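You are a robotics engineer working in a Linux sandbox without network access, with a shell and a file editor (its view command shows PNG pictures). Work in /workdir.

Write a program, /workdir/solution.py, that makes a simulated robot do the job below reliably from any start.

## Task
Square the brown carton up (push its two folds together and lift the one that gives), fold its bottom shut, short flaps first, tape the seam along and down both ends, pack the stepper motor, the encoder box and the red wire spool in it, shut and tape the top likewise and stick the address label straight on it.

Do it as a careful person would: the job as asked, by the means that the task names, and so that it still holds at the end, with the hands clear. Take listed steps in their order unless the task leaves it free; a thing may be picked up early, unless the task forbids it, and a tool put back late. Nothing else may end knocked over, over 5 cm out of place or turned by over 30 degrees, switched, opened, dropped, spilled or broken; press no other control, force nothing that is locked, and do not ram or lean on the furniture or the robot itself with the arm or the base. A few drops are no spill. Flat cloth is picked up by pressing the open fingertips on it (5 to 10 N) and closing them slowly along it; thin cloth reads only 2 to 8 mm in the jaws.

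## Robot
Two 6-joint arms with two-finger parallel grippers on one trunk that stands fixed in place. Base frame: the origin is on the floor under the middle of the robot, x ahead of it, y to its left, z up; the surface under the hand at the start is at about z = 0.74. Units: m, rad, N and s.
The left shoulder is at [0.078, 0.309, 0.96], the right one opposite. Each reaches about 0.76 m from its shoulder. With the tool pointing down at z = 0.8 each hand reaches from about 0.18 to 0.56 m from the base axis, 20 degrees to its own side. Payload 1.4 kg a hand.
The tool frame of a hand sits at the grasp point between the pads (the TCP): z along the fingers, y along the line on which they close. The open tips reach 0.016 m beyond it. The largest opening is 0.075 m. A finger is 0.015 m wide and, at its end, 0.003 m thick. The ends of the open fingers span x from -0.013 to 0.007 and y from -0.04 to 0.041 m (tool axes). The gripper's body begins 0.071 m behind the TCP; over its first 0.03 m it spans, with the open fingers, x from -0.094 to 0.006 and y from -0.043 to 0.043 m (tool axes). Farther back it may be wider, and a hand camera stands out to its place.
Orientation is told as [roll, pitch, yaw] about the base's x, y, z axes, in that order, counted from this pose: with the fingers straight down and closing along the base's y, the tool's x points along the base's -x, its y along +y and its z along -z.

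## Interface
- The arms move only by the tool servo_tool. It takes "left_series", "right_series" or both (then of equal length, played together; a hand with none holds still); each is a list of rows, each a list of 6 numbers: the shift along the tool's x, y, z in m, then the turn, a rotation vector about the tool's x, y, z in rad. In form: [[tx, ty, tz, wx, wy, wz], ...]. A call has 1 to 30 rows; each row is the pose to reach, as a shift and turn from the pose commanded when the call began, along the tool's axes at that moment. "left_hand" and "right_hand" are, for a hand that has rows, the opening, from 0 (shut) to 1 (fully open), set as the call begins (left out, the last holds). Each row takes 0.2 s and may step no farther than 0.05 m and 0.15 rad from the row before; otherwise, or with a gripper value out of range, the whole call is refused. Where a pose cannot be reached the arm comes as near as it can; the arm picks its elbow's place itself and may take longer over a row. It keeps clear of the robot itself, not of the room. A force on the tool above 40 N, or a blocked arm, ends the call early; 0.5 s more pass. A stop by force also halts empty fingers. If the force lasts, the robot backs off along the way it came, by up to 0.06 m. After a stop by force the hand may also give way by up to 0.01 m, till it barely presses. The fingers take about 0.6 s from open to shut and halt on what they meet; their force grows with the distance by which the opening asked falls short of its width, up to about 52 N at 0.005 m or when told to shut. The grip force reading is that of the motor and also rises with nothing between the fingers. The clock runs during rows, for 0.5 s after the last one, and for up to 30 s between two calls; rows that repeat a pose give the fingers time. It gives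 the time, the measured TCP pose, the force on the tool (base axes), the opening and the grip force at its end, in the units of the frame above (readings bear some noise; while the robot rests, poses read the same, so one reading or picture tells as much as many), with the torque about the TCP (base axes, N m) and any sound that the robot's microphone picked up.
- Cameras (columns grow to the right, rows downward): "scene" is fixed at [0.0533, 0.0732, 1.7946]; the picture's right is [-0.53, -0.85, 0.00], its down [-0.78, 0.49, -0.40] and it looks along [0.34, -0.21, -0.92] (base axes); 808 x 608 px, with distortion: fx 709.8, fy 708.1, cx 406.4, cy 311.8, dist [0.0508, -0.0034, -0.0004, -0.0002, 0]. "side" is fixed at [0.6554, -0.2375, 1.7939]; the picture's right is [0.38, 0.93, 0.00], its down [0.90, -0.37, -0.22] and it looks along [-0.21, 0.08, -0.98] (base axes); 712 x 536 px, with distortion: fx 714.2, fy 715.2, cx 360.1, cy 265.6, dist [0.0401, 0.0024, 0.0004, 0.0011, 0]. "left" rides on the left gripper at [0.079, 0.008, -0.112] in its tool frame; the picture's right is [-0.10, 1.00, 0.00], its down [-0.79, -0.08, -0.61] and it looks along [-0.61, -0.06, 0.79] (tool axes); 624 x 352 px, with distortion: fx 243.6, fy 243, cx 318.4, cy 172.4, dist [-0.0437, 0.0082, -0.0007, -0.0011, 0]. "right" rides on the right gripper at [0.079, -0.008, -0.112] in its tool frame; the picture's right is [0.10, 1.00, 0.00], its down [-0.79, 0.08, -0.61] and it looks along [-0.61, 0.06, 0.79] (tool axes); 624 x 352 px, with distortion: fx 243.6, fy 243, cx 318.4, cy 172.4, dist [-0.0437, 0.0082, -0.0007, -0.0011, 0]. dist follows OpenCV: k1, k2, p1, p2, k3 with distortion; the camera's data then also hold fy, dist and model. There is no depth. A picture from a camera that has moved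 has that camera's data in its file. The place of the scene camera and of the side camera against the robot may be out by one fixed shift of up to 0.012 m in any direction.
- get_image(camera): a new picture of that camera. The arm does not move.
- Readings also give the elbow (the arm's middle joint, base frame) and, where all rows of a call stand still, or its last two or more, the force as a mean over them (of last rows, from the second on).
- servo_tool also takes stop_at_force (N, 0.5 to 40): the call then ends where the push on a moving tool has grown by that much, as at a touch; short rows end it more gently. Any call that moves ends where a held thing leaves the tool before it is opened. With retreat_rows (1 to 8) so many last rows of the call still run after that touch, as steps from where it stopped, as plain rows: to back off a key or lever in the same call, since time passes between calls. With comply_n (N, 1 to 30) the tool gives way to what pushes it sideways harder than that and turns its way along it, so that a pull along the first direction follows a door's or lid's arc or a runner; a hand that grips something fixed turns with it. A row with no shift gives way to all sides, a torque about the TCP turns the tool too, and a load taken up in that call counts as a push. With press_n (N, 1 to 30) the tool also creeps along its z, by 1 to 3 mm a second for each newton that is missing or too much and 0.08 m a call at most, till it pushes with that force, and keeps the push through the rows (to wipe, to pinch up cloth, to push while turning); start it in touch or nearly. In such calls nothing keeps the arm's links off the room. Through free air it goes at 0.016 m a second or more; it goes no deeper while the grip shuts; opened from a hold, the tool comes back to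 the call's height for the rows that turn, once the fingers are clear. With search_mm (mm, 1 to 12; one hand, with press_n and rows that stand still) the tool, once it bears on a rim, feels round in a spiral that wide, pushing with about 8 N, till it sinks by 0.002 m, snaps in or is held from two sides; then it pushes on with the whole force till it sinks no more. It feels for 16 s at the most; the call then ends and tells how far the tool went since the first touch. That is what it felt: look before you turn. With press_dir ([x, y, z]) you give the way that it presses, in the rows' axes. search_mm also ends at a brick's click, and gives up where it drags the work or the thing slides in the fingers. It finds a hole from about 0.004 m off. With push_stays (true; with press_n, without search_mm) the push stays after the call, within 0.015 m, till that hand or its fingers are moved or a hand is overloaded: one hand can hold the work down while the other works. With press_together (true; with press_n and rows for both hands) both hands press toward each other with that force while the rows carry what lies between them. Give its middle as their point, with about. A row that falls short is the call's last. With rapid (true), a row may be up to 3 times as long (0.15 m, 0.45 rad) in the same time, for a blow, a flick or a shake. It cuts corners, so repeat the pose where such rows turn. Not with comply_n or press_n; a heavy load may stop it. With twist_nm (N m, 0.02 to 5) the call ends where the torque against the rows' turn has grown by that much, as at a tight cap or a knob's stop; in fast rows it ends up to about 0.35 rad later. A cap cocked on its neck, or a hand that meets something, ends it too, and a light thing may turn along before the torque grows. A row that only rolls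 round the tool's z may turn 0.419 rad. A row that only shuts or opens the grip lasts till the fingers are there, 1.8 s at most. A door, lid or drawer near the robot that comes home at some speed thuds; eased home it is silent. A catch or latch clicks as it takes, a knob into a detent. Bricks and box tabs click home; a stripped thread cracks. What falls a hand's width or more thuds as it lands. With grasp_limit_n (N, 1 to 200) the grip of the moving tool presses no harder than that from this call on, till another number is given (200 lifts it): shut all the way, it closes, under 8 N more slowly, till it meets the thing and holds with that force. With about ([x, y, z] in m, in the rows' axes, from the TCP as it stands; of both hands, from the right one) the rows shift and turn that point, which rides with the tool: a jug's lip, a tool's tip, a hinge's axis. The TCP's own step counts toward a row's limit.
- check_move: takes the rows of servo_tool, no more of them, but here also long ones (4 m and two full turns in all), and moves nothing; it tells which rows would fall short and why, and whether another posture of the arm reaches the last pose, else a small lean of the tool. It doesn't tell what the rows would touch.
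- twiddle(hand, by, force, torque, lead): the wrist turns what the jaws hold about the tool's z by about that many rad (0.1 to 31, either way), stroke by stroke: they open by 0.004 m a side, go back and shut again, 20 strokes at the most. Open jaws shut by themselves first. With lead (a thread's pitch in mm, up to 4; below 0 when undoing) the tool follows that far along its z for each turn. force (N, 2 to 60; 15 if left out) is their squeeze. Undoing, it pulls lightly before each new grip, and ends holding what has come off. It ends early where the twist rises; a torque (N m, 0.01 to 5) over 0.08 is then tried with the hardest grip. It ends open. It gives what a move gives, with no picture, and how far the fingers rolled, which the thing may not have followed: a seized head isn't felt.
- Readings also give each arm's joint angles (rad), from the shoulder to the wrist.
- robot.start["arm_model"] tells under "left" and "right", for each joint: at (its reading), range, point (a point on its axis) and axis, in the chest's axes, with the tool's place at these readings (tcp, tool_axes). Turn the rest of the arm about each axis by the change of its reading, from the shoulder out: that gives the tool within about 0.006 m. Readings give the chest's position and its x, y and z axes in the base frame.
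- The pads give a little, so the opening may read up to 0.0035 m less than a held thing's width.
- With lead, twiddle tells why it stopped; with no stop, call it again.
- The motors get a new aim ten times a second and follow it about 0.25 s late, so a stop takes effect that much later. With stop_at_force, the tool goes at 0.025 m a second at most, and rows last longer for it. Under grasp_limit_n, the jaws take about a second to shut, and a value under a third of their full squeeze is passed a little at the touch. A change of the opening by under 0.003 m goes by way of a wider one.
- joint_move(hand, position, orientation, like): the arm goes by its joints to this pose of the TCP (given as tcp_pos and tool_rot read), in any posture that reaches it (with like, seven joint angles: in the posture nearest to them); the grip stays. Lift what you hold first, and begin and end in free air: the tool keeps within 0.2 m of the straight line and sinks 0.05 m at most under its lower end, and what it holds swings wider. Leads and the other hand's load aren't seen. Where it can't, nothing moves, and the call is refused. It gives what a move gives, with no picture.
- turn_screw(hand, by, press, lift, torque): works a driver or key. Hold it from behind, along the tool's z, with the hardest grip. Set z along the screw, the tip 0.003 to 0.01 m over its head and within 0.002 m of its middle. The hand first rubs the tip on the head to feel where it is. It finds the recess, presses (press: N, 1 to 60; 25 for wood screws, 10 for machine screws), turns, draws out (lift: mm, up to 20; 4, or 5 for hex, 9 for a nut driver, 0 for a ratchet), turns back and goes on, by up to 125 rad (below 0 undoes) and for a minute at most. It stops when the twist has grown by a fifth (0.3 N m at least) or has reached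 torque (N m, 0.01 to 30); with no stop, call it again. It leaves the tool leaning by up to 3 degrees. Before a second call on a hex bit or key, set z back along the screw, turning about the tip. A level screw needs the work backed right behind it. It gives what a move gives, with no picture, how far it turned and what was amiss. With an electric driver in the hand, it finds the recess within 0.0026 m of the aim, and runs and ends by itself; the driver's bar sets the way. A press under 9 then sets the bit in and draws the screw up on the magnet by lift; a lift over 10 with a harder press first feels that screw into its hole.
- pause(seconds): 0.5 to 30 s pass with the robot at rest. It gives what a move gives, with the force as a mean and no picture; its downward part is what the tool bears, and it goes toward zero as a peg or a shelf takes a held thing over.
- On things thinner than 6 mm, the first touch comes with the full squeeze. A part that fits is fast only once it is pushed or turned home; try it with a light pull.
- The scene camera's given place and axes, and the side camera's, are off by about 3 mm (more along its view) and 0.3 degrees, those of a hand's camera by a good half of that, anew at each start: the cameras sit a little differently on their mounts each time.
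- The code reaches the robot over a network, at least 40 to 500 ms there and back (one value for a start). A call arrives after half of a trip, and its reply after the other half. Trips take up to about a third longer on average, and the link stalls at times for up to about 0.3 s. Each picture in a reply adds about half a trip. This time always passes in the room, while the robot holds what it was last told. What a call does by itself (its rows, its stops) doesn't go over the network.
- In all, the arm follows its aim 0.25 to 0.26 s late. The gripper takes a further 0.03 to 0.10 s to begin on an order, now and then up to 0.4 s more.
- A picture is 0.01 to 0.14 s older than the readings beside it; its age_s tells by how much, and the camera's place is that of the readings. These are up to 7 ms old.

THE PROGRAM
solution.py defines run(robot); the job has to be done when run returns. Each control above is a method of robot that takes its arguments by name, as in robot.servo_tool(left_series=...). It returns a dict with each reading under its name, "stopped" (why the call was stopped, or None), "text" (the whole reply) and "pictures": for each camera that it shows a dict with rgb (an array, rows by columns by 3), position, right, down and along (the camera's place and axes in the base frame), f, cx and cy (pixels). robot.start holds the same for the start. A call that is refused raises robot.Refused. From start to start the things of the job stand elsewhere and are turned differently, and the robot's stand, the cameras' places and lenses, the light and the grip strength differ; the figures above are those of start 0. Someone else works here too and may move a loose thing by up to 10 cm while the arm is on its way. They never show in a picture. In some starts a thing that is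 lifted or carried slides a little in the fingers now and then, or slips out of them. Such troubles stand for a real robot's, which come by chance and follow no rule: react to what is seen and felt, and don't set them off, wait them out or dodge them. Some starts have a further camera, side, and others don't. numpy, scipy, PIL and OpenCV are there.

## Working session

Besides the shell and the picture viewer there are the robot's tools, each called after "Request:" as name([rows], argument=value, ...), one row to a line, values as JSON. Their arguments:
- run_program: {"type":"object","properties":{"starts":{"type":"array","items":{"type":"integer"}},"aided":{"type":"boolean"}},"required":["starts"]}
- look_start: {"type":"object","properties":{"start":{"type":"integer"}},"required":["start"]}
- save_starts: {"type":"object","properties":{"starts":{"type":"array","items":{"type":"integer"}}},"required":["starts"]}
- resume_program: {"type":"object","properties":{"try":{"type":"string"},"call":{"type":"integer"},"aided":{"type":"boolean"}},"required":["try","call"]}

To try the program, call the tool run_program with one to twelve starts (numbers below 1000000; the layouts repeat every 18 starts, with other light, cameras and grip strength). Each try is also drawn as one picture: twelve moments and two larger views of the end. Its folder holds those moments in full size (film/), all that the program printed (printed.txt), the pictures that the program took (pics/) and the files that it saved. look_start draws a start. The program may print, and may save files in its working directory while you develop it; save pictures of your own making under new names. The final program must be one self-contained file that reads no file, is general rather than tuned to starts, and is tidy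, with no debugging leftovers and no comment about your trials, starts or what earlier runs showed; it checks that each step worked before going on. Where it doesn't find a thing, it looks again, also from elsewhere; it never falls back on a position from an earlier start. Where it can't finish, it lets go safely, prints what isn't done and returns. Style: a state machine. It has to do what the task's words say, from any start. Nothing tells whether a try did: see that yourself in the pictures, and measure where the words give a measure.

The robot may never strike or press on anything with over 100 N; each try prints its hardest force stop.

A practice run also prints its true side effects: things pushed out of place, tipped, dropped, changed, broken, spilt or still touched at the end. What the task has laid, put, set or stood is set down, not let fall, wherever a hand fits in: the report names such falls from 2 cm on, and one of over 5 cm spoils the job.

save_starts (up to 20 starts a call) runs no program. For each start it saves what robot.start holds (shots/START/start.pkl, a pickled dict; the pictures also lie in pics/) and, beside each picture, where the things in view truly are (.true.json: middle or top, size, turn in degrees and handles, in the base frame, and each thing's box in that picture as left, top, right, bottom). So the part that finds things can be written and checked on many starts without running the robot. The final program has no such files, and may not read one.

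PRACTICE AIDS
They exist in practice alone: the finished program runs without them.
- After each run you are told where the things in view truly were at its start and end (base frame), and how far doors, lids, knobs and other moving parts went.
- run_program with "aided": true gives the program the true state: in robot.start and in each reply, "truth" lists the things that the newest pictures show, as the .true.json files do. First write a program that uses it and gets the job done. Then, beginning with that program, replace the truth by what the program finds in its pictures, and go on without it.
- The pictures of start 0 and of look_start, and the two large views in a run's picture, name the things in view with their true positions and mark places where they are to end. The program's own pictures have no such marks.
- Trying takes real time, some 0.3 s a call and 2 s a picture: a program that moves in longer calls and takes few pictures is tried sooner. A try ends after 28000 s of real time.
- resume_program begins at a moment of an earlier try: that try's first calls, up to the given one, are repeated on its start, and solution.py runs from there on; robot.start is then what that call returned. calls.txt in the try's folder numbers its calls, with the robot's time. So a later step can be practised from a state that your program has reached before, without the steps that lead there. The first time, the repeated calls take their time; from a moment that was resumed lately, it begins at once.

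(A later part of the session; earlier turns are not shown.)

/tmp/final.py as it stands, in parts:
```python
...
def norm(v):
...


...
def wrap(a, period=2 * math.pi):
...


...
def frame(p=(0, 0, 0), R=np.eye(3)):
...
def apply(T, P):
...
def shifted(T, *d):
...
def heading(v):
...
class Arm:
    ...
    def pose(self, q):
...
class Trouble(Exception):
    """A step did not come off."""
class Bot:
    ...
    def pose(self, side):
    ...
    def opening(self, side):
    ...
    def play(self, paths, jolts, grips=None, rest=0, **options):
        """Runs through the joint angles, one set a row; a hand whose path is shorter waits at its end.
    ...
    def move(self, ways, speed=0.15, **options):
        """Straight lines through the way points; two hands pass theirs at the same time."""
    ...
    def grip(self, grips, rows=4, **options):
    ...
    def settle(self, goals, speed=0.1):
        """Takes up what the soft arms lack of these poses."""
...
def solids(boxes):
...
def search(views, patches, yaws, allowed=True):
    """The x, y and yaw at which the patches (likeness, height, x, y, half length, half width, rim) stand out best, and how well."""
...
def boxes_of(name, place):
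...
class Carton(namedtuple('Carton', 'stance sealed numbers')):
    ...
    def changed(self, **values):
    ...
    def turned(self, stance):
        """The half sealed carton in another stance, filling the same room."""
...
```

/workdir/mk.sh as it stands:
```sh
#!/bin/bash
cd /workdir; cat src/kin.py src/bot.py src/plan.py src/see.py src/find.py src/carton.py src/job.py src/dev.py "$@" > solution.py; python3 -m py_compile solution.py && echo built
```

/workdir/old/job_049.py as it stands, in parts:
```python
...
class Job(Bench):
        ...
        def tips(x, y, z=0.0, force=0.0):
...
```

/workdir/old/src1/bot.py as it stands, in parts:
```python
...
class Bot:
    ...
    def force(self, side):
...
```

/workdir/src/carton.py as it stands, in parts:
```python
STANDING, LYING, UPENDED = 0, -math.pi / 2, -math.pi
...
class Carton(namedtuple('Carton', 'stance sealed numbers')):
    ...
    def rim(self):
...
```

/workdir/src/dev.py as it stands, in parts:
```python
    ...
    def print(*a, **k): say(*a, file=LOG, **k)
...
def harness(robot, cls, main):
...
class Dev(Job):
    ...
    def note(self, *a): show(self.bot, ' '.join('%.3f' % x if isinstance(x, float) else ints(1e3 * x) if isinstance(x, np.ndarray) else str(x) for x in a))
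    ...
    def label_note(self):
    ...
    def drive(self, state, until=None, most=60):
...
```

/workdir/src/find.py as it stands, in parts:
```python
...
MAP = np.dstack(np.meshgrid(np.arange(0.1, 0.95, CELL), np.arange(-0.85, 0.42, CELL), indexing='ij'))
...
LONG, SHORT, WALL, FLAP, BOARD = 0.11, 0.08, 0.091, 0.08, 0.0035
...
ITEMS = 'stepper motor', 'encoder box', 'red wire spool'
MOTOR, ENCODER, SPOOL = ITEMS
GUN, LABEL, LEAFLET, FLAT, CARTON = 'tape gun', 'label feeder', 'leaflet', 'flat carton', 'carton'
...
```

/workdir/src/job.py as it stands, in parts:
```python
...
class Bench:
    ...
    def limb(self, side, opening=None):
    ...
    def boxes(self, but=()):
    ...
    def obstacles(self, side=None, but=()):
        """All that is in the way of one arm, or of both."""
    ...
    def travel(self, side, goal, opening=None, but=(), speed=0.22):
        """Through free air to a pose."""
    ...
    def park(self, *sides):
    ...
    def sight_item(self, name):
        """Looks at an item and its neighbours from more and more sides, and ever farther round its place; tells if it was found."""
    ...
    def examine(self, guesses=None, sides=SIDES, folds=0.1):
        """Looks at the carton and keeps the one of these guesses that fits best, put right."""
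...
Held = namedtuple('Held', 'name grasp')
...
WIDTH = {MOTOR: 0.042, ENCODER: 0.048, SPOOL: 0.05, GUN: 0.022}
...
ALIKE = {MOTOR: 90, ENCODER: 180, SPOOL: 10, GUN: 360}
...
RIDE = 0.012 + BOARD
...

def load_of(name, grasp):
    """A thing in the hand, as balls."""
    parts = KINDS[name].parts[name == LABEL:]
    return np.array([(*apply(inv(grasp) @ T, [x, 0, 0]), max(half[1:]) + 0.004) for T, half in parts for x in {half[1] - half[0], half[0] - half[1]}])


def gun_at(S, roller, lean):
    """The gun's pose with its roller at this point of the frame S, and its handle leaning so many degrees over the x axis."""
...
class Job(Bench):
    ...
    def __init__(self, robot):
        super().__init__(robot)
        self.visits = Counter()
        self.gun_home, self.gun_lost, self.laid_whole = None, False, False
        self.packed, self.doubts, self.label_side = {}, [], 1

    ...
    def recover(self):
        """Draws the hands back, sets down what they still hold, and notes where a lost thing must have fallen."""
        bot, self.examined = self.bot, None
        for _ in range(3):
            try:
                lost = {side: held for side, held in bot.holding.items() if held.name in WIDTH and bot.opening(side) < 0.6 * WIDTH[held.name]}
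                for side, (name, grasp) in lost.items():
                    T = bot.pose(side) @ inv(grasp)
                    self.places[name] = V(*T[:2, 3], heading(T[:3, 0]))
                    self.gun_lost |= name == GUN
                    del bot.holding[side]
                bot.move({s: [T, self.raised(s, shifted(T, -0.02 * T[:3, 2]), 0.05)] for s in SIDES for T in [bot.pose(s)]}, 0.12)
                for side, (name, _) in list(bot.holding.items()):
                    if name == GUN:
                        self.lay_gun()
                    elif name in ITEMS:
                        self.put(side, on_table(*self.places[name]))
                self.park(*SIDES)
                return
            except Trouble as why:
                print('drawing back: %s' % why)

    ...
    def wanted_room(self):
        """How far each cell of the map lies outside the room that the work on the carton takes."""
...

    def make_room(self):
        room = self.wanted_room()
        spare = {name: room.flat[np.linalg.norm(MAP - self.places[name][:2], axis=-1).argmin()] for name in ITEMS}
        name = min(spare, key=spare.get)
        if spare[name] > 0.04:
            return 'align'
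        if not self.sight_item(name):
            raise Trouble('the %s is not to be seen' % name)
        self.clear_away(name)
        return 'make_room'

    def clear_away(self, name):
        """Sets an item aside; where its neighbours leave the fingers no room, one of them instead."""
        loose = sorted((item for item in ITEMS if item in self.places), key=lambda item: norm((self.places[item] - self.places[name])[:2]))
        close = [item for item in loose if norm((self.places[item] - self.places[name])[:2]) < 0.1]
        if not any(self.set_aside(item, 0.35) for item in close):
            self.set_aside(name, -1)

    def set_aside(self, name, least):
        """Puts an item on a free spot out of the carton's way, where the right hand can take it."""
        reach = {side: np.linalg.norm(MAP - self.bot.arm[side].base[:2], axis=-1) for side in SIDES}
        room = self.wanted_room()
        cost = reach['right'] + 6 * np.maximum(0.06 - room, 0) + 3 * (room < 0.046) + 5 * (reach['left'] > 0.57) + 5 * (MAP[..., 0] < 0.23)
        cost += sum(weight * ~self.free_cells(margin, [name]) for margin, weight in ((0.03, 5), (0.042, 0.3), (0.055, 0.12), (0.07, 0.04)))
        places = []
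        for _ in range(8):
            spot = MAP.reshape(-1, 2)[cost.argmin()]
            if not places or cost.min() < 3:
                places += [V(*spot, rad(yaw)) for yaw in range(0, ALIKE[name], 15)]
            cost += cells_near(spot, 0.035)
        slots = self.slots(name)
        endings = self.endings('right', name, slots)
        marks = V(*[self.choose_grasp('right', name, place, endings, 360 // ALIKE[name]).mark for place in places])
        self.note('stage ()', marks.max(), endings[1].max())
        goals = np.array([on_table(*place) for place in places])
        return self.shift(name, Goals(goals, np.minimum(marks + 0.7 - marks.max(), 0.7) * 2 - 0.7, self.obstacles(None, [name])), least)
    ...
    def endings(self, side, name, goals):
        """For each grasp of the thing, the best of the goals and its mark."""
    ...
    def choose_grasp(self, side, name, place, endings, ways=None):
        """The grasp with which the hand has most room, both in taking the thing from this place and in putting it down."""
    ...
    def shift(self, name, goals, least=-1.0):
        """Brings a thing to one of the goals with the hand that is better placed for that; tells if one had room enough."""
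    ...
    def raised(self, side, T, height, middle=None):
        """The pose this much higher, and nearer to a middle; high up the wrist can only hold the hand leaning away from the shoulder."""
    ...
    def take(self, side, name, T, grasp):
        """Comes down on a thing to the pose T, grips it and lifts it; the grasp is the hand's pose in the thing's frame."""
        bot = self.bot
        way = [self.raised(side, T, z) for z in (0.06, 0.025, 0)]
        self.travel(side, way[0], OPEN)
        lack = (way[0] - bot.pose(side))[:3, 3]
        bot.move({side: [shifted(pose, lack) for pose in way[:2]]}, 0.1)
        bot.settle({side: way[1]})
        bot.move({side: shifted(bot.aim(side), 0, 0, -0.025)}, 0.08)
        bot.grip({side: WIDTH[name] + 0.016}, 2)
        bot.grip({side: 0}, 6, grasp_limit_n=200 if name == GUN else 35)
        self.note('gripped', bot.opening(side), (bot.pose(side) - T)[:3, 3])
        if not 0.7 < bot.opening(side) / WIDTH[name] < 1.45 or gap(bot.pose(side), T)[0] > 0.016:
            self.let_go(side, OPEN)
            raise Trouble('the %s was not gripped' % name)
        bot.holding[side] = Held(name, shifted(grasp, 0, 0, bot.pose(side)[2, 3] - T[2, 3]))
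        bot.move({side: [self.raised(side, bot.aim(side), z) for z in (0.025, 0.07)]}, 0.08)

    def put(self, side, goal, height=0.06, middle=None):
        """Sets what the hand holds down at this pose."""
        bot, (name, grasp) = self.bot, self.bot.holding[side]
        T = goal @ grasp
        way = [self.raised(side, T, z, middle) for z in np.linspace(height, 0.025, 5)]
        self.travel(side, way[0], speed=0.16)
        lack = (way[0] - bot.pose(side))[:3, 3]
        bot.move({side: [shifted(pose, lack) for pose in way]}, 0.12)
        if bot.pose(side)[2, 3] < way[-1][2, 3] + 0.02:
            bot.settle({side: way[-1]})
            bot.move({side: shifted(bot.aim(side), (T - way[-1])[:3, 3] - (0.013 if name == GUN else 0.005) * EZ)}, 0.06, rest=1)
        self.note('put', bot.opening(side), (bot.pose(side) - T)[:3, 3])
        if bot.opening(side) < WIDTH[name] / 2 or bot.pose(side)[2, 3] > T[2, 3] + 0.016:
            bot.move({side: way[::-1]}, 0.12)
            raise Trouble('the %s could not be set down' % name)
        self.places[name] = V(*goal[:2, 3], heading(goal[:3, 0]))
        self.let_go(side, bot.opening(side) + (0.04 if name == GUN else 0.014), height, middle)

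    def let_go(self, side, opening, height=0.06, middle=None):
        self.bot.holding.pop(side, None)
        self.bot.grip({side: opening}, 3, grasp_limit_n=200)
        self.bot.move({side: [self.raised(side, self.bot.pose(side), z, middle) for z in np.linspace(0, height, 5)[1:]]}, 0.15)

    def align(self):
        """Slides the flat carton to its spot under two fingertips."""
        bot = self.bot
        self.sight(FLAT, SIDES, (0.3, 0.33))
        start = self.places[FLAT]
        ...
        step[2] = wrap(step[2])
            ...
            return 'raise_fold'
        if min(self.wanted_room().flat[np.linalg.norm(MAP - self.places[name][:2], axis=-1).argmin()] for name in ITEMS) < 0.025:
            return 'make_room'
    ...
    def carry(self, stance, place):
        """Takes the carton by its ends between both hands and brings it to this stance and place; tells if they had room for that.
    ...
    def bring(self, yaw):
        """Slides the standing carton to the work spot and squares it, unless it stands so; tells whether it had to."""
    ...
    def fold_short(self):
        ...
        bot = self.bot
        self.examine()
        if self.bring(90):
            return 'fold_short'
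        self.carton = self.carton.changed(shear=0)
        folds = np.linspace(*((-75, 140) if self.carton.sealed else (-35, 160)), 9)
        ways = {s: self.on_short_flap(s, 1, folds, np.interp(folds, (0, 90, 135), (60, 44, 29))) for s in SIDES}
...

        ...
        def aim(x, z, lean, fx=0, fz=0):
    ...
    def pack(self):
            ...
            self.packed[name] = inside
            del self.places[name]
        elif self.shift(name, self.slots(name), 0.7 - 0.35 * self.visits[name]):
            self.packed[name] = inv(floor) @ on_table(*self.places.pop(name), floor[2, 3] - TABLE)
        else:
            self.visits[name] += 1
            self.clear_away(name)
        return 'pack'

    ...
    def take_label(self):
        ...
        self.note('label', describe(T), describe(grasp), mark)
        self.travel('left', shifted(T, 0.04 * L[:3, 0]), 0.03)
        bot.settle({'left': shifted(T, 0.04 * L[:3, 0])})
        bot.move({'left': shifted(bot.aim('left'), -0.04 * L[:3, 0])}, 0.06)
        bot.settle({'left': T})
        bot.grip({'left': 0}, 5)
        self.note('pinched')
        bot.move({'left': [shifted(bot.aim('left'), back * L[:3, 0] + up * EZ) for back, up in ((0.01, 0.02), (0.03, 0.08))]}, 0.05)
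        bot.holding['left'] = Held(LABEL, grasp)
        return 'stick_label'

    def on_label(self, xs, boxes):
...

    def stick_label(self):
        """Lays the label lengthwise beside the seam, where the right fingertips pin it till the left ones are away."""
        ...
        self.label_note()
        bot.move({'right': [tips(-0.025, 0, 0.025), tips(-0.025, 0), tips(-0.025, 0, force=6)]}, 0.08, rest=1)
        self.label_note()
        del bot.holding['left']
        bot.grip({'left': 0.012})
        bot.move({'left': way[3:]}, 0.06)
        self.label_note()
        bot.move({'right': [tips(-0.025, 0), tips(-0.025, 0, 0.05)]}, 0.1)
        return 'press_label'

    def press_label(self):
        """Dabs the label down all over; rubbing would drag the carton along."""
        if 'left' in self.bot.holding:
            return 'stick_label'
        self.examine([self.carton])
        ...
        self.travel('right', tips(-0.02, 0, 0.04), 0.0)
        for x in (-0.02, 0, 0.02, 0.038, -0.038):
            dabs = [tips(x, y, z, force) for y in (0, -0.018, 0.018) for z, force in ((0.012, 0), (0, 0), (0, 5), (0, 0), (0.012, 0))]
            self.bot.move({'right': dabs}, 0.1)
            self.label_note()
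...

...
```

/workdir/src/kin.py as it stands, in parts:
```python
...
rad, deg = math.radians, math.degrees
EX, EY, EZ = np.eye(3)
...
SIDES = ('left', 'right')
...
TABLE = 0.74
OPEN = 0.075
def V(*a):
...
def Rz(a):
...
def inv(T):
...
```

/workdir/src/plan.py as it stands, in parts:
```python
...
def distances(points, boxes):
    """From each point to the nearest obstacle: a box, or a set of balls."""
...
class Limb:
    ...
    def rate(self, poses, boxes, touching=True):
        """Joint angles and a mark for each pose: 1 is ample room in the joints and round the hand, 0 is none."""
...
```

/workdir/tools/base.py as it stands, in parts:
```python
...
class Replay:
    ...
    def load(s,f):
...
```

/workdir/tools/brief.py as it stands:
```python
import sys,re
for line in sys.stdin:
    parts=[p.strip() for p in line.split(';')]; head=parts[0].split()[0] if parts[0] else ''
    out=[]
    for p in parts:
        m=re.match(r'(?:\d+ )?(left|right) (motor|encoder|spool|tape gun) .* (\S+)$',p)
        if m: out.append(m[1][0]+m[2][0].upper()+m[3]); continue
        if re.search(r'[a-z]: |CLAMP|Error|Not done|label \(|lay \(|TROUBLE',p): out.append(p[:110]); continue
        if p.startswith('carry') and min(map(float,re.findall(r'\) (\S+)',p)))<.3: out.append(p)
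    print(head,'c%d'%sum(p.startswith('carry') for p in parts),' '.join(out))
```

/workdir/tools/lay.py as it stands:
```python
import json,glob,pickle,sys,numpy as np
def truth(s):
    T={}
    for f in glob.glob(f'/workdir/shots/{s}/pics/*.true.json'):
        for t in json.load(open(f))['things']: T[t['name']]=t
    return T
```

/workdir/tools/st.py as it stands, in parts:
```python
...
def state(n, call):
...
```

```bash
cd /workdir; python3 tools/pics.py 051 109 3 0.8 take_label:0,3,4 press_label check_label:0
```

```text
take_label 31
press_label 2
check_label 3
```

View /workdir/v/a.png

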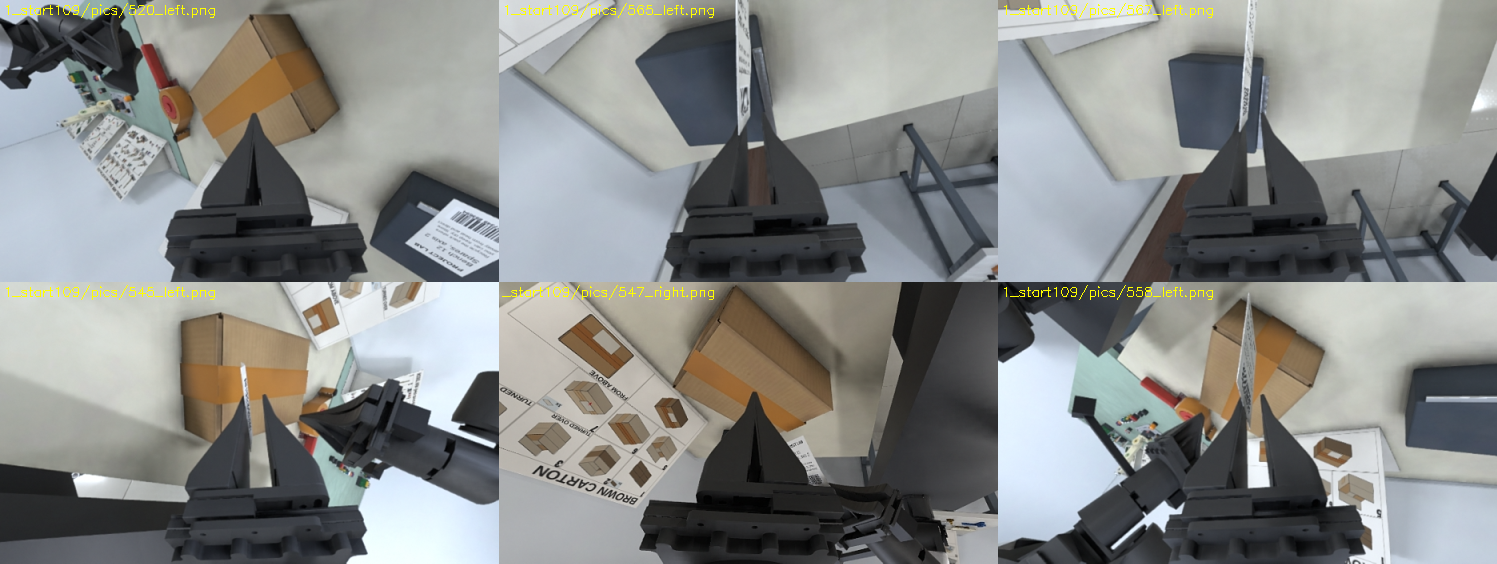

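```bash
cd /workdir; python3 - <<'E'
import pickle,glob,re
for d in sorted(glob.glob('runs/051_start*')):
    st=pickle.load(open(d+'/state.pkl','rb')); t=open(d+'/log.txt').read()
    m=re.search(r'#(\d+) pinched',t)
    if m:
        n=int(m[1]); print(d[-3:],[(round(st['log'][k]['now']['left_finger_gap']*1e3,1),st['log'][k]['now']['left_grip_force']) for k in (n-10,n-6,n,n+1,n+5)])
E
```

```text
108 [(0.0, 40.1), (0.0, 40.5), (0.3, 52.2), (0.3, 52.1), (0.3, 52.2)]
109 [(0.0, 46.4), (0.0, 46.0), (0.0, 60.0), (0.0, 60.0), (0.0, 60.5)]
111 [(0.2, 41.6), (0.2, 41.8), (0.0, 57.5), (0.0, 56.7), (0.0, 56.9)]
112 [(0.0, 42.3), (0.0, 42.1), (0.5, 58.0), (0.5, 57.6), (0.5, 57.3)]
113 [(0.1, 41.0), (0.1, 40.8), (0.1, 60.1), (0.1, 60.1), (0.1, 59.8)]
114 [(0.2, 39.2), (0.2, 39.8), (0.4, 51.1), (0.4, 50.9), (0.4, 51.0)]
115 [(0.2, 38.1), (0.2, 37.1), (0.3, 52.8), (0.3, 52.8), (0.3, 52.8)]
118 [(0.0, 44.4), (0.0, 44.6), (0.2, 58.3), (0.2, 57.9), (0.2, 57.7)]
123 [(0.0, 40.8), (0.0, 40.9), (0.2, 55.7), (0.2, 55.9), (0.2, 55.7)]
125 [(0.2, 40.6), (0.2, 40.7), (0.2, 53.4), (0.2, 54.5), (0.2, 53.6)]
```

```bash
cd /workdir; python3 - <<'E'
import pickle,glob,re,numpy as np
for d in sorted(glob.glob('runs/05[01]_start*')):
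    st=pickle.load(open(d+'/state.pkl','rb')); t=open(d+'/log.txt').read()
    m=re.search(r'#(\d+) pinched',t)
    if m:
        n=int(m[1]); L=st['log']; f=np.array([L[k]['now']['left_grip_force'] for k in range(1,n-1) if L[k]['now']['left_finger_gap']<.001])
        print(d[-12:],np.percentile(f,[0,5,50,95,100]).round(1),'pinched',L[n]['now']['left_grip_force'],L[n+1]['now']['left_grip_force'],L[n+8]['now']['left_grip_force'], 'ratio %.2f'%(L[n+1]['now']['left_grip_force']/np.median(f)))
E
```

```text
/050_start11 [34.4 34.8 38.7 40.4 40.8] pinched 52.1 51.9 0.1 ratio 1.34
/050_start13 [37.3 37.8 42.5 43.4 43.8] pinched 56.3 55.9 55.3 ratio 1.32
/050_start14 [34.1 34.5 35.5 46.2 46.7] pinched 59.9 60.0 0.0 ratio 1.69
/050_start15 [38.2 38.7 42.8 43.5 43.9] pinched 56.3 56.2 0.1 ratio 1.31
/050_start16 [ 0.   0.  33.9 40.  40.5] pinched 52.1 52.1 0.1 ratio 1.54
/050_start17 [38.4 38.9 41.5 42.  42.4] pinched 53.7 54.4 0.0 ratio 1.31
s/050_start7 [ 0.  29.4 36.4 41.1 41.5] pinched 53.0 52.6 0.0 ratio 1.45
s/050_start8 [38.2 38.7 39.7 44.8 45.4] pinched 58.0 57.5 0.0 ratio 1.45
s/050_start9 [40.6 41.1 43.6 44.2 44.5] pinched 56.8 56.7 0.1 ratio 1.30
051_start108 [ 0.   0.  35.5 40.4 40.7] pinched 52.2 52.1 51.4 ratio 1.47
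051_start109 [41.8 42.6 46.  46.4 46.8] pinched 60.0 60.0 60.0 ratio 1.30
051_start111 [41.3 41.8 42.5 44.1 44.4] pinched 57.5 56.7 56.9 ratio 1.33
051_start112 [38.7 39.  41.8 44.5 44.8] pinched 58.0 57.6 58.1 ratio 1.38
051_start113 [39.5 40.1 43.  46.3 46.8] pinched 60.1 60.1 60.4 ratio 1.40
051_start114 [32.2 32.9 39.2 39.7 40.1] pinched 51.1 50.9 50.9 ratio 1.30
051_start115 [31.2 31.8 39.8 41.1 41.6] pinched 52.8 52.8 52.2 ratio 1.33
051_start118 [41.4 42.  43.7 44.6 45. ] pinched 58.3 57.9 58.4 ratio 1.32
051_start123 [39.8 40.1 42.  43.4 43.8] pinched 55.7 55.9 56.5 ratio 1.33
051_start125 [35.9 36.4 40.5 41.6 42.2] pinched 53.4 54.5 53.9 ratio 1.35
```

```bash
cd /workdir; cp src/job.py old/job_051.py; python3 - <<'E'
import re
p='src/job.py'; s=open(p).read()
def rep(a,b):
    global s
    assert s.count(a)==1,(s.count(a),a)
    s=s.replace(a,b)
rep('''                for side, (name, _) in list(bot.holding.items()):
                    if name == GUN:
''','''                self.park(*(side for side in SIDES if side not in bot.holding))
                for side, (name, _) in list(bot.holding.items()):
                    if name == GUN:
''')
rep('''                    T = bot.pose(side) @ inv(grasp)
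                    self.places[name] = V(*T[:2, 3], heading(T[:3, 0]))
''','''                    self.places[name] = place_of(bot.pose(side) @ inv(grasp))
''')
rep('''        bot.holding[side] = Held(name, shifted(grasp, 0, 0, bot.pose(side)[2, 3] - T[2, 3]))
''','''        bot.holding[side], self.places[name] = Held(name, shifted(grasp, 0, 0, bot.pose(side)[2, 3] - T[2, 3])), place_of(T @ inv(grasp))
''')
a=s.index('    def put(self'); b=s.index('    def let_go')
s=s[:a]+'''    def put(self, side, goal, height=0.06, middle=None):
        """Sets what the hand holds down at this pose; where it lands on something, a little farther off or nearer."""
        bot, (name, grasp) = self.bot, self.bot.holding[side]
        for spot in (goal @ frame([x, 0, 0]) for x in (0, 0.013, -0.013)):
            T = spot @ grasp
            way = [self.raised(side, T, z, middle) for z in np.linspace(height, 0.025, 5)]
            self.travel(side, way[0], speed=0.16)
            lack = (way[0] - bot.pose(side))[:3, 3]
            bot.move({side: [shifted(pose, lack) for pose in way]}, 0.12)
            if bot.pose(side)[2, 3] < way[-1][2, 3] + 0.02:
                bot.settle({side: way[-1]})
                bot.move({side: shifted(bot.aim(side), (T - way[-1])[:3, 3] - (0.013 if name == GUN else 0.005) * EZ)}, 0.06, rest=1)
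            self.note('put', bot.opening(side), (bot.pose(side) - T)[:3, 3])
            gripped = bot.opening(side) > WIDTH[name] / 2
            if gripped and bot.pose(side)[2, 3] < T[2, 3] + 0.016:
                self.places[name] = place_of(spot)
                return self.let_go(side, bot.opening(side) + (0.04 if name == GUN else 0.014), height, middle)
            bot.move({side: way[::-1]}, 0.12)
            if not gripped:
                break
        raise Trouble('the %s could not be set down' % name)

'''+s[b:]
rep('''        if not any(self.set_aside(item, 0.35) for item in close):
            self.set_aside(name, -1)
''','''        if not any(self.set_aside(item, 0.35) for item in close):
            self.give_room(name)
            self.set_aside(name, -1)

    def give_room(self, name):
        """Slides the carton away from an item that has come to lie close beside it."""
        def apart(carton, but):
            points = np.concatenate(solids(carton.boxes()))
            return distances(points * [1, 1, 0] + (TABLE + 0.02) * EZ, but).min()
        item, others = boxes_of(name, self.places[name]), self.boxes([CARTON, name])
        if self.carton and apart(self.carton, item) < 0.04:
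            steps = [V(x, y, 0) for x in (0, -0.04, -0.075, 0.04) for y in (0, -0.04, 0.04, -0.08, 0.08)]
            moved = [self.carton.changed(place=self.carton.numbers[:3] + step) for step in steps]
            moved = [carton for carton in moved if carton.numbers[0] > self.front + 0.07 and apart(carton, others) > 0.01]
            moved.sort(key=lambda carton: -min(apart(carton, item), 0.07))
            self.note('room', apart(self.carton, item), *[carton.numbers[:2] for carton in moved[:3]])
            if any(self.carry(STANDING, carton.numbers[:3]) for carton in moved[:5]):
                self.examine()
                self.sight_item(name)
''')
rep('''        self.examine()
        if self.bring(90):
            return 'pack'
        name, floor = waiting[0], self.carton.floor()
''','''        self.examine()
        name, floor = waiting[0], self.carton.floor()
''')
rep('''            del self.places[name]
        elif self.shift(''','''            del self.places[name]
        elif self.spare_room(name) < 0:
            self.clear_away(name)
        elif self.bring(90):
            pass
        elif self.shift(''')
rep('''    def make_room(self):
        room = self.wanted_room()
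        spare = {name: room.flat[np.linalg.norm(MAP - self.places[name][:2], axis=-1).argmin()] for name in ITEMS}
        name = min(spare, key=spare.get)
        if spare[name] > 0.04:
''','''    def spare_room(self, name):
        return self.wanted_room().flat[np.linalg.norm(MAP - self.places[name][:2], axis=-1).argmin()]

    def make_room(self):
        name = min(ITEMS, key=self.spare_room)
        if self.spare_room(name) > 0.04:
''')
rep('''        if min(self.wanted_room().flat[np.linalg.norm(MAP - self.places[name][:2], axis=-1).argmin()] for name in ITEMS) < 0.025:''','''        if min(map(self.spare_room, ITEMS)) < 0.025:''')
rep('''def load_of(name''','''def place_of(T):
    return V(*T[:2, 3], heading(T[:3, 0]))


def load_of(name''')
# label
rep('''        self.travel('left', shifted(T, 0.04 * L[:3, 0]), 0.03)
        bot.settle(''','''        self.travel('left', shifted(T, 0.04 * L[:3, 0]), 0.03)
        self.empty_pinch = self.pinch()
        bot.grip({'left': 0.03})
        bot.settle(''')
rep('''        bot.grip({'left': 0}, 5)
        self.note('pinched')
''','''        force = self.pinch()
        self.note('pinched', self.empty_pinch, force)
''')
rep('''        bot.holding['left'] = Held(LABEL, grasp)
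        return 'stick_label'
''','''        if force < 1.14 * self.empty_pinch:
            raise Trouble('the label was not gripped')
        bot.holding['left'] = Held(LABEL, grasp)
        return 'stick_label'

    def pinch(self):
        """Shuts the left fingers and tells their force; the label is too thin to show in the opening, but it raises that force."""
        self.bot.grip({'left': 0}, 5)
        return self.bot.now['left_grip_force']
''')
rep('''    def stick_label(self):''','''    def pin_label(self, tips, x):
        """Presses there with the right fingertips, at the height that they feel; tells that height."""
        self.bot.move({'right': [tips(x, 0, 0.025), tips(x, 0), tips(x, 0, force=6)]}, 0.08, rest=1)
        felt = (self.bot.pose('right') - tips(x, 0))[2, 3]
        self.bot.move({'right': tips(x, 0, felt, 6)}, 0.08, rest=1)
        self.note('felt', felt)
        return felt

    def stick_label(self):''')
rep('''        bot.move({'right': [tips(-0.025, 0, 0.025), tips(-0.025, 0), tips(-0.025, 0, force=6)]}, 0.08, rest=1)
        self.label_note()
        del bot.holding['left']
''','''        self.pin_label(tips, -0.025)
        self.label_note()
        held = bot.holding.pop('left')
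''')
rep('''        bot.move({'right': [tips(-0.025, 0), tips(-0.025, 0, 0.05)]}, 0.1)
        return 'press_label'
''','''        bot.move({'right': [tips(-0.025, 0), tips(-0.025, 0, 0.05)]}, 0.1)
        if self.pinch() > 1.14 * self.empty_pinch:
            bot.holding['left'] = held
            raise Trouble('the label has stayed on the finger')
        self.note('left', bot.now['left_grip_force'])
        return 'press_label'
''')
rep('''        for x in (-0.02, 0, 0.02, 0.038, -0.038):
            dabs = [tips(x, y, z, force) for y in (0, -0.018, 0.018) for z, force in ((0.012, 0), (0, 0), (0, 5), (0, 0), (0.012, 0))]
''','''        felt = self.pin_label(tips, -0.02)
        for x in (-0.02, 0, 0.02, 0.038, -0.038):
            dabs = [tips(x, y, z, force) for y in (0, -0.018, 0.018) for z, force in ((0.012, 0), (0, 0), (felt, 5), (0, 0), (0.012, 0))]
''')
rep('''self.packed, self.doubts, self.label_side = {}, [], 1''','''self.packed, self.doubts, self.label_side, self.empty_pinch = {}, [], 1, None''')
open(p,'w').write(s)
E
cat exp/a2.py; cat tools/all.sh; cat mk.sh
```

```text
def run(robot): harness(robot, Dev, main)
def main(j):
    j.drive('survey', None, 90)
#!/bin/bash
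cd /workdir; a=${@:-$(seq 0 17)}; echo $a | tr ' ' '\n' | xargs -P2 -I{} sh -c "python3 tools/sim.py {} > /tmp/sim{}.txt 2>&1"
for n in $a; do grep -v "^tap\|^real\|File \"\|Traceback" /tmp/sim$n.txt | sed 's/== #.*//' | tr '\n' ' ' | sed 's/--- start//; s/take //g; s/red wire //g; s/stepper //g; s/ box//g; s/  */ /g' | cut -c1-${W:-300}; echo; done | grep .
#!/bin/bash
cd /workdir; cat src/kin.py src/bot.py src/plan.py src/see.py src/find.py src/carton.py src/job.py src/dev.py "$@" > solution.py; python3 -m py_compile solution.py && echo built
```

```bash
cd /workdir; python3 - <<'E'
p='src/job.py'; s=open(p).read()
def rep(a,b):
    global s
    assert s.count(a)==1,(s.count(a),a)
    s=s.replace(a,b)
rep('''        bot.grip({side: WIDTH[name] + 0.016}, 2)
        bot.grip({side: 0}, 6, grasp_limit_n=200 if name == GUN else 35)
        self.note('gripped', bot.opening(side), (bot.pose(side) - T)[:3, 3])
''','''        self.grip_squarely(side, name, wrap(place_of(T @ inv(grasp))[2] - self.places[name][2], rad(ALIKE[name])))
        self.note('gripped', bot.opening(side), (bot.pose(side) - T)[:3, 3])
''')
rep('''        bot.holding[side], self.places[name] = Held(name, shifted(grasp, 0, 0, bot.pose(side)[2, 3] - T[2, 3])), place_of(T @ inv(grasp))
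        bot.move({side: [self.raised(side, bot.aim(side), z) for z in (0.025, 0.07)]}, 0.08)
''','''        bot.holding[side] = Held(name, shifted(grasp, 0, 0, bot.pose(side)[2, 3] - T[2, 3]))
        self.places[name] = place_of(bot.pose(side) @ inv(grasp))
        bot.move({side: [self.raised(side, bot.aim(side), z) for z in (0.025, 0.07)]}, 0.08)

    def grip_squarely(self, side, name, twist):
        """Shuts the jaws; if they catch a thing by its edges, from which it could snap out, they try again somewhat turned."""
        bot, T = self.bot, self.bot.aim(side)
        poses = frame(T[:3, 3], Rz(np.radians([0, -12, 12, -24, 24]) * math.copysign(1, twist)) @ T[:3, :3])
        marks = self.limb(side, OPEN).rate(poses, self.obstacles(None, [name]))[1]
        for k in [0, *1 + np.flatnonzero(marks[1:] > 0)]:
            if k:
                self.note('askew', bot.opening(side), deg(twist), int(k))
                bot.grip({side: WIDTH[name] + 0.02}, 3)
            bot.move({side: poses[k]}, grips={side: WIDTH[name] + 0.016}, rest=1)
            bot.grip({side: 0}, 6, grasp_limit_n=200 if name == GUN else 35)
            if bot.opening(side) < WIDTH[name] + 0.0035:
                return
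''')
open(p,'w').write(s)
E
cat > exp/a3.py <<'E'
FAULTS = {126: dict(pin=1), 127: {MOTOR: (0, -.125), 'slot': -.02, 'pin': 1}, 128: {ENCODER: (.175, 0)}, 129: {MOTOR: (.02, -.088)}, 130: {SPOOL: (.05, .12)},
          132: {ENCODER: (.02, 0)}, 134: {'yaw': 22, SPOOL: (.17, .03)}, 135: dict(gun=.55), 137: {ENCODER: (.03, .09)}, 139: dict(yaw=-22, gun=.9)}.get(START, {})
class Faulty(Dev):
    TROUBLES = 8
    def drop(self, side):
        self.bot.grip({side: OPEN}, 4, grasp_limit_n=200); self.bot.grip({side: 0}, 5); print('FAULT dropped'); raise Trouble('dropped on purpose')
    def put(self, side, goal, height=0.06, middle=None):
        name, grasp = self.bot.holding[side]
        if middle is not None and name in FAULTS:
            T = self.raised(side, goal @ grasp, height, middle); p = apply(self.carton.rim(), [*FAULTS.pop(name), 0])
            self.travel(side, frame([*p[:2], T[2, 3]], T[:3, :3]), speed=.16); self.drop(side)
        if middle is not None and name == SPOOL and 'slot' in FAULTS:
            print('FAULT slot'); goal = shifted(goal, FAULTS.pop('slot') * self.carton.rim()[:3, 0])
        return Dev.put(self, side, goal, height, middle)
    def find_from_above(self, side, name, T):
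        Dev.find_from_above(self, side, name, T)
        if name == MOTOR and 'yaw' in FAULTS and self.carton: print('FAULT yaw'); self.places[name] = self.places[name] + [0, 0, rad(FAULTS.pop('yaw'))]
    def pin_label(self, tips, x):
        if FAULTS.pop('pin', 0): print('FAULT pin'); return 0
        return Dev.pin_label(self, tips, x)
    def tape(self):
        if 'gun' in FAULTS and self.carton.sealed:
            f = FAULTS.pop('gun'); self.examine([self.carton], ['left']); play = self.bot.play
            self.bot.play = lambda paths, *a, **k: play({s: p[:int(f * len(p))] for s, p in paths.items()}, *a, **k)
            try: self.travel('right', gun_at(self.carton.rim(), V(-LONG - RIDE - .05, 0, -.038), 86) @ self.bot.holding['right'].grasp, speed=.16)
            finally: self.bot.play = play
            self.drop('right')
        return Dev.tape(self)
def run(robot): harness(robot, Faulty, main)
def main(j):
    j.drive('survey', None, 110)
E
./mk.sh exp/a2.py; time (W=4000 tools/all.sh 1 12 | python3 tools/brief.py); cat tools/sim.py | head -70
```

```text
built
1 c8 lS0.74 lE0.74 rM0.85 lE0.66 pack: no free way for the arm stage () 0.61 0.58 pack: no free way for the arm stage () 0.61 0.58 pack: no free way for the arm left spool (-90 15 0) (-70 15 0) -0.07 label (10 65 89) (-156 65 89) 0.43 take_label: the label was not gripped label (10 65 89) (-156 65 89) 0.43 take_label: the label was not gripped label (10 65 89) (-156 65 89) 0.43 take_label: the label was not gripped label (10 65 89) (-156 65 89) 0.43 take_label: the label was not gripped label (10 65 89) (-156 65 89) 0.43 take_label: the label was not gripped TOO MUCH TROUBLE
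12 c6 lS0.74 rM0.38 rM0.77 rE0.39 rS0.61 label (-15 75 -89) (144 75 -89) 0.41 take_label: the label was not gripped label (-15 75 -89) (144 75 -89) 0.41 take_label: the label was not gripped label (-15 75 -89) (144 75 -89) 0.41 take_label: the label was not gripped label (-15 75 -89) (144 75 -89) 0.41 take_label: the label was not gripped label (-15 75 -89) (144 75 -89) 0.41 take_label: the label was not gripped label (-15 75 -89) (144 75 -89) 0.41 take_label: the label was not gripped label (-15 75 -89) (144 75 -89) 0.41 take_label: the label was not gripped Not done: the step "label", and all that follows it. TOO MUCH TROUBLE
# kinematic stand-in for the robot: checks that a script runs
_s=open('/workdir/solution.py').read()
for _m in ('the fingertips have','the carton has slipped','the near flap is not', 'the flaps do not','the %s was not gr','the %s could not be set'): _s=_s.replace("raise Trouble('"+_m,"str('"+_m)
exec(compile(_s,'/workdir/solution.py','exec'))
import json
sys.path.insert(0,'/workdir/tools')
from lay import truth as _truth
class Sim:
    W=0
    class Refused(Exception): pass
    def __init__(s,n):
        s.start=pickle.load(open(f'/workdir/shots/{n}/start.pkl','rb')); s.start['truth']=list(_truth(n).values()); s.now=dict(s.start); s.arm={k:Arm(s.start,k) for k in SIDES}
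        s.T={k:frame(s.start[k+'_tcp_pos'],Rotation.from_euler('xyz',s.start[k+'_tool_rot']).as_matrix()@R_DOWN) for k in SIDES}
        s.K={k:inv(s.T[k])@View(k,s.start['pictures'][k]).told for k in SIDES}
    def servo_tool(s,**a):
        s.now=dict(s.now); s.now['stopped']=None; s.now['text']=''
        for k in SIDES:
            if k+'_series' not in a: continue
            P=[s.T[k]]+[s.T[k]@frame(r[:3],rot(r[3:])) for r in a[k+'_series']]
            for A,B in zip(P,P[1:]):
                d,w=gap(A,B)
                if d>.05 or w>.15: raise s.Refused('step %.3f %.3f'%(d,w))
            s.T[k]=P[-1]; q=s.arm[k].solve(P[-1])[0]; j=np.zeros(7); j[Arm.JOINTS]=q*s.arm[k].sign+[0,0,0,0,math.pi/2,0]
            s.now.update({k+'_tcp_pos':P[-1][:3,3],k+'_tool_rot':Rotation.from_matrix(P[-1][:3,:3]@R_DOWN).as_euler('xyz'),k+'_joint angles':j}); n=len(P)-1
            if k+'_hand' in a: s.now[k+'_finger_gap']=max(a[k+'_hand']*.075, Sim.W*('grasp_limit_n' in a))
        s.now['t']+=.2*n+.8; return s.now
    def get_image(s,camera):
        p=dict(s.start['pictures'][camera])
        if camera in SIDES: K=s.T[camera]@s.K[camera]; p.update(position=K[:3,3],right=K[:3,0],down=K[:3,1],along=K[:3,2])
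        return dict(text='',stopped=None,pictures={camera:p})

SIM=True
_w=Arm.within
def _within(s,q):
    r=_w(s,q); f=sys._getframe(1)
    if f.f_code.co_name=='play' and abs(r-q).max()>.03:
        g=f.f_back.f_back; print('CLAMP %s:%d %.2f;'%(g.f_code.co_name,g.f_lineno,abs(r-q).max()),end=' ')
    return r
Arm.within=_within
def stock(eyes,views):
    T=layout(START); P={k:v for k,v in true_places(eyes.bot).items() if k!=CARTON}; x0,gy=X0[START%18],GY[START%18]
    P[LEAFLET]=V(x0+.41,gy+.3,0)
    if 'carton leaflet' in T: t=T['carton leaflet']; y=rad(t['yaw']+90); P[LEAFLET]=V(*(t['centre'][:2]-.0965*level(y)[:2]),y)
    return P,x0,gy+.79
take_stock=stock
Dev.locate=lambda s,n,v:0.0
Dev.track=lambda s,*a,**k:True
Dev.shoot=lambda s,c:None
Dev.note=lambda s,*a:print(' ',*['%.2f'%x if isinstance(x,float) else x for x in a if not isinstance(x,np.ndarray)],end=';') if any(isinstance(x,str) and '(' in x for x in a) else None
if os.path.exists('/workdir/tools/simx.py'): exec(open('/workdir/tools/simx.py').read())
if __name__=='__main__':
    for n in sys.argv[1:]:
        os.chdir('/tmp'); print('--- start',n); START=int(n); run(Sim(int(n)))
real	2m17.971s
user	3m48.093s
sys	0m5.595s
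```

```bash
cd /workdir; cat tools/simx.py; cat /tmp/sim1.txt | tr '\n' ' ' | cut -c1-2500
```

```text
PERT=V(*map(float,os.environ.get('PERT','0,0,0').split(',')))*[.001,.001,rad(1)]
def _ex(s,guesses=None,sides=SIDES,**k):
    if guesses: s.carton=guesses[0] if len(guesses)<4 and guesses is not s.doubts and not(len(guesses)==3 and s.state=='fold_long') else s.carton
    if getattr(s,'carried',0): s.carton=s.carton.changed(place=s.carton.numbers[:3]+PERT); s.carried=0
    for side in sides: s.look(side, s.carton.pose()[:3,3], (.36,.4), 45, -OUT[side]*rad(60))
Dev.examine=_ex
_carry=Dev.carry
def _c(s,*a): s.carried=1; return _carry(s,*a)
Dev.carry=_c
Dev.roller_note=lambda s,*a:None
Dev.label_note=lambda s,*a:None
_take=Dev.take
def _t(s,side,name,*a): Sim.W=WIDTH[name]; return _take(s,side,name,*a)
Dev.take=_t
Dev.stance_seen=lambda s:s.carton.stance
Dev.seam_taped=lambda s:True
Dev.check_label=lambda s:'tidy'
Bot.listen=lambda s:'rip'*5
without=lambda v,p:v
Eyes.fit=lambda s,v,m,*a:Fit(m[0].guess,1,0,0,0,0)
Dev.accept=lambda s,n,f:0.0
find_items=lambda e,v,areas:{n:Fit(0,0,0,0,0,0) for n in areas}
search=lambda *a:(V(0,0,0),0)
--- start 1 == #0 t=0 survey tap:0,0,0 lab:0,0,0 ste:0,0,0 enc:0,0,0 red:0,0,0 fla:0,0,0 == #10 t=37 make_room   stage () 0.44 0.73;  take left red wire spool (0 0 57) (0 0 140) 0.74;== #26 t=66 make_room   stage () 0.41 0.61;  take left encoder box (59 4 0) (59 4 0) 0.74;== #42 t=94 make_room == #42 t=94 align   left (-90 19 0) 1.00;  right (90 19 0) 1.00;== #49 t=111 align == #51 t=114 raise_fold   best (-90 35 -89) 1.00;  best (0 0 0) 0.97;== #66 t=144 square_up   best (-90 54 -89) 0.26;== #80 t=173 square_up == #82 t=177 stand_up   carry (-103 68 -72) 1.00 (76 68 87) 0.75;== #88 t=193 stand_up == #90 t=197 fold_short   left (-75 59 0) 0.70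;  right (64 59 0) 0.70;== #99 t=223 fold_long   pins (-82 61 0)0.81 (82 62 15)0.39 (82 61 89)0.51 1.02;== #113 t=253 fold_far   far (0 59 0) (0 50 0);== #118 t=269 turn   carry (-86 68 -32) 0.79 (80 66 149) 0.74;== #126 t=291 turn == #128 t=297 take_gun   gun () 1.00 4;== #136 t=311 tape   beside (-119 68 -119) 0.67 0.09 0.41;== #177 t=396 return_gun   gun () 1.00 4;== #184 t=412 check_seam == #186 t=416 stand_up   carry (-73 54 -20) 0.74 (80 66 149) 0.64;== #192 t=433 stand_up   carry (-76 68 -27) 0.72 (63 66 109) 0.73;== #200 t=454 stand_up == #202 t=458 flare   left (-75 32 0) 0.70;  right (74 32 0) 0.70;== #211 t=482 pack   take right stepper motor (110 44 0) (90 44 0) 0.85;== #230 t=517 pack   take left encoder box (59 32 0) (-80 32 0) 0.66;== #249 t=558 pack   stage () 0.61 0.58;  carry (-79 79 -94) 0.69 (49 69 52) 0.51;pack: no free way for the arm == #257 t=581 pack   stage () 0.61 0.58;  carry (-79 79 -94) 0.69 (49 69 52) 0.51;pack: no free way for the arm == #265 t=605 pack   stage () 0.61 0.58;  carry (-79 79 -94) 0.69 (49 69 52) 0.51;pack: no free way for the arm == #273 t=628 pack   take left red wire spool (-90 15 0) (-70 15 0) -0.07;== #291 t=671 pack == #293 t=676 fold_short   left (-75 59 0) 0.70;  right (64 59 0) 0.70;== #302 t=700 fold_long   pins (-82 61 0)0.72 (82 62 15)0.43 (82 61 89)0.61 0.93;== #316 t=729 fold_far   far (-10 54 0) (-20 50 0);== #321 t=745 turn   carry (-86 68 -52) 0.87 (87 60 64) 0.78;== #329 t=765 turn == #331 t=770 take_gun   gun () 1.00 0;== #339 t=787 tape   beside (-100 61 -44) 1.00 0.10 0.25;== #380 t=870 return_gun   gun () 1.00 4;== #387 t=886 check_seam == #389 t=891 take_label   label (10 65 89) (-156 65 89) 0.43;take_label: the label was not gripped == #404 t=923 take_label   label (10 65 89) (-156 65 89) 0.43;take_label: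 the label was not gripped == #419 t=958 take
```

```bash
cd /workdir; cat >> tools/simx.py <<'E'
_pin=iter([40,52,40]*9)
Dev.pinch=lambda s:next(_pin)
if os.environ.get('TB'):
    _T=Trouble.__init__
    def _ti(s,*a): _T(s,*a); print('[TB',' '.join('%s:%d'%(f.name,f.lineno) for f in traceback.extract_stack()[-7:-1]),']')
    Trouble.__init__=_ti
    _sh=Dev.shift
    def _s2(s,name,goals,least=-1.):
        e={side:s.endings(side,name,goals) for side in SIDES}
        print('[shift',name[:5],s.places[name],'least %.2f'%least,{k:(round(s.choose_grasp(k,name,s.places[name],e[k]).mark,2),round(e[k][1].max(),2)) for k in SIDES},']'); return _sh(s,name,goals,least)
    Dev.shift=_s2
E
TB=1 python3 tools/sim.py 1 | grep -a "shift\|TB" | cut -c1-330
```

```text
  stage () 0.44 0.73;[shift red w [ 0.359  0.117 -0.471] least 0.35 {'left': (np.float64(0.74), np.float64(0.71)), 'right': (np.float64(0.74), np.float64(0.71))} ]
  stage () 0.41 0.61;[shift encod [0.247 0.125 1.03 ] least 0.35 {'left': (np.float64(0.74), np.float64(0.71)), 'right': (np.float64(0.74), np.float64(0.71))} ]
[shift stepp [ 0.3    0.215 -2.793] least 0.70 {'left': (np.float64(-0.23), np.float64(-0.26)), 'right': (np.float64(0.85), np.float64(0.86))} ]
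[shift encod [0.395 0.18  1.047] least 0.70 {'left': (np.float64(0.66), np.float64(0.63)), 'right': (np.float64(0.41), np.float64(0.56))} ]
[shift red w [ 0.51   0.035 -2.443] least 0.70 {'left': (np.float64(-0.07), np.float64(0.02)), 'right': (np.float64(-0.06), np.float64(0.58))} ]
  stage () 0.61 0.58;[shift red w [ 0.51   0.035 -2.443] least 0.35 {'left': (np.float64(0.13), np.float64(0.71)), 'right': (np.float64(0.16), np.float64(0.71))} ]
  carry (-79 79 -94) 0.69 (49 69 52) 0.51;[TB <genexpr>:1429 _c:8 carry:1778 both_to:1632 travel:1083 route:481 ]
[shift red w [ 0.51   0.035 -2.443] least 0.35 {'left': (np.float64(-0.07), np.float64(0.02)), 'right': (np.float64(-0.06), np.float64(0.58))} ]
  stage () 0.61 0.58;[shift red w [ 0.51   0.035 -2.443] least 0.35 {'left': (np.float64(0.13), np.float64(0.71)), 'right': (np.float64(0.16), np.float64(0.71))} ]
  carry (-79 79 -94) 0.69 (49 69 52) 0.51;[TB <genexpr>:1429 _c:8 carry:1778 both_to:1632 travel:1083 route:481 ]
[shift red w [ 0.51   0.035 -2.443] least 0.00 {'left': (np.float64(-0.07), np.float64(0.02)), 'right': (np.float64(-0.06), np.float64(0.58))} ]
  stage () 0.61 0.58;[shift red w [ 0.51   0.035 -2.443] least 0.35 {'left': (np.float64(0.13), np.float64(0.71)), 'right': (np.float64(0.16), np.float64(0.71))} ]
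  carry (-79 79 -94) 0.69 (49 69 52) 0.51;[TB <genexpr>:1429 _c:8 carry:1778 both_to:1632 travel:1083 route:481 ]
[shift red w [ 0.51   0.035 -2.443] least -0.35 {'left': (np.float64(-0.07), np.float64(0.02)), 'right': (np.float64(-0.06), np.float64(0.58))} ]
```

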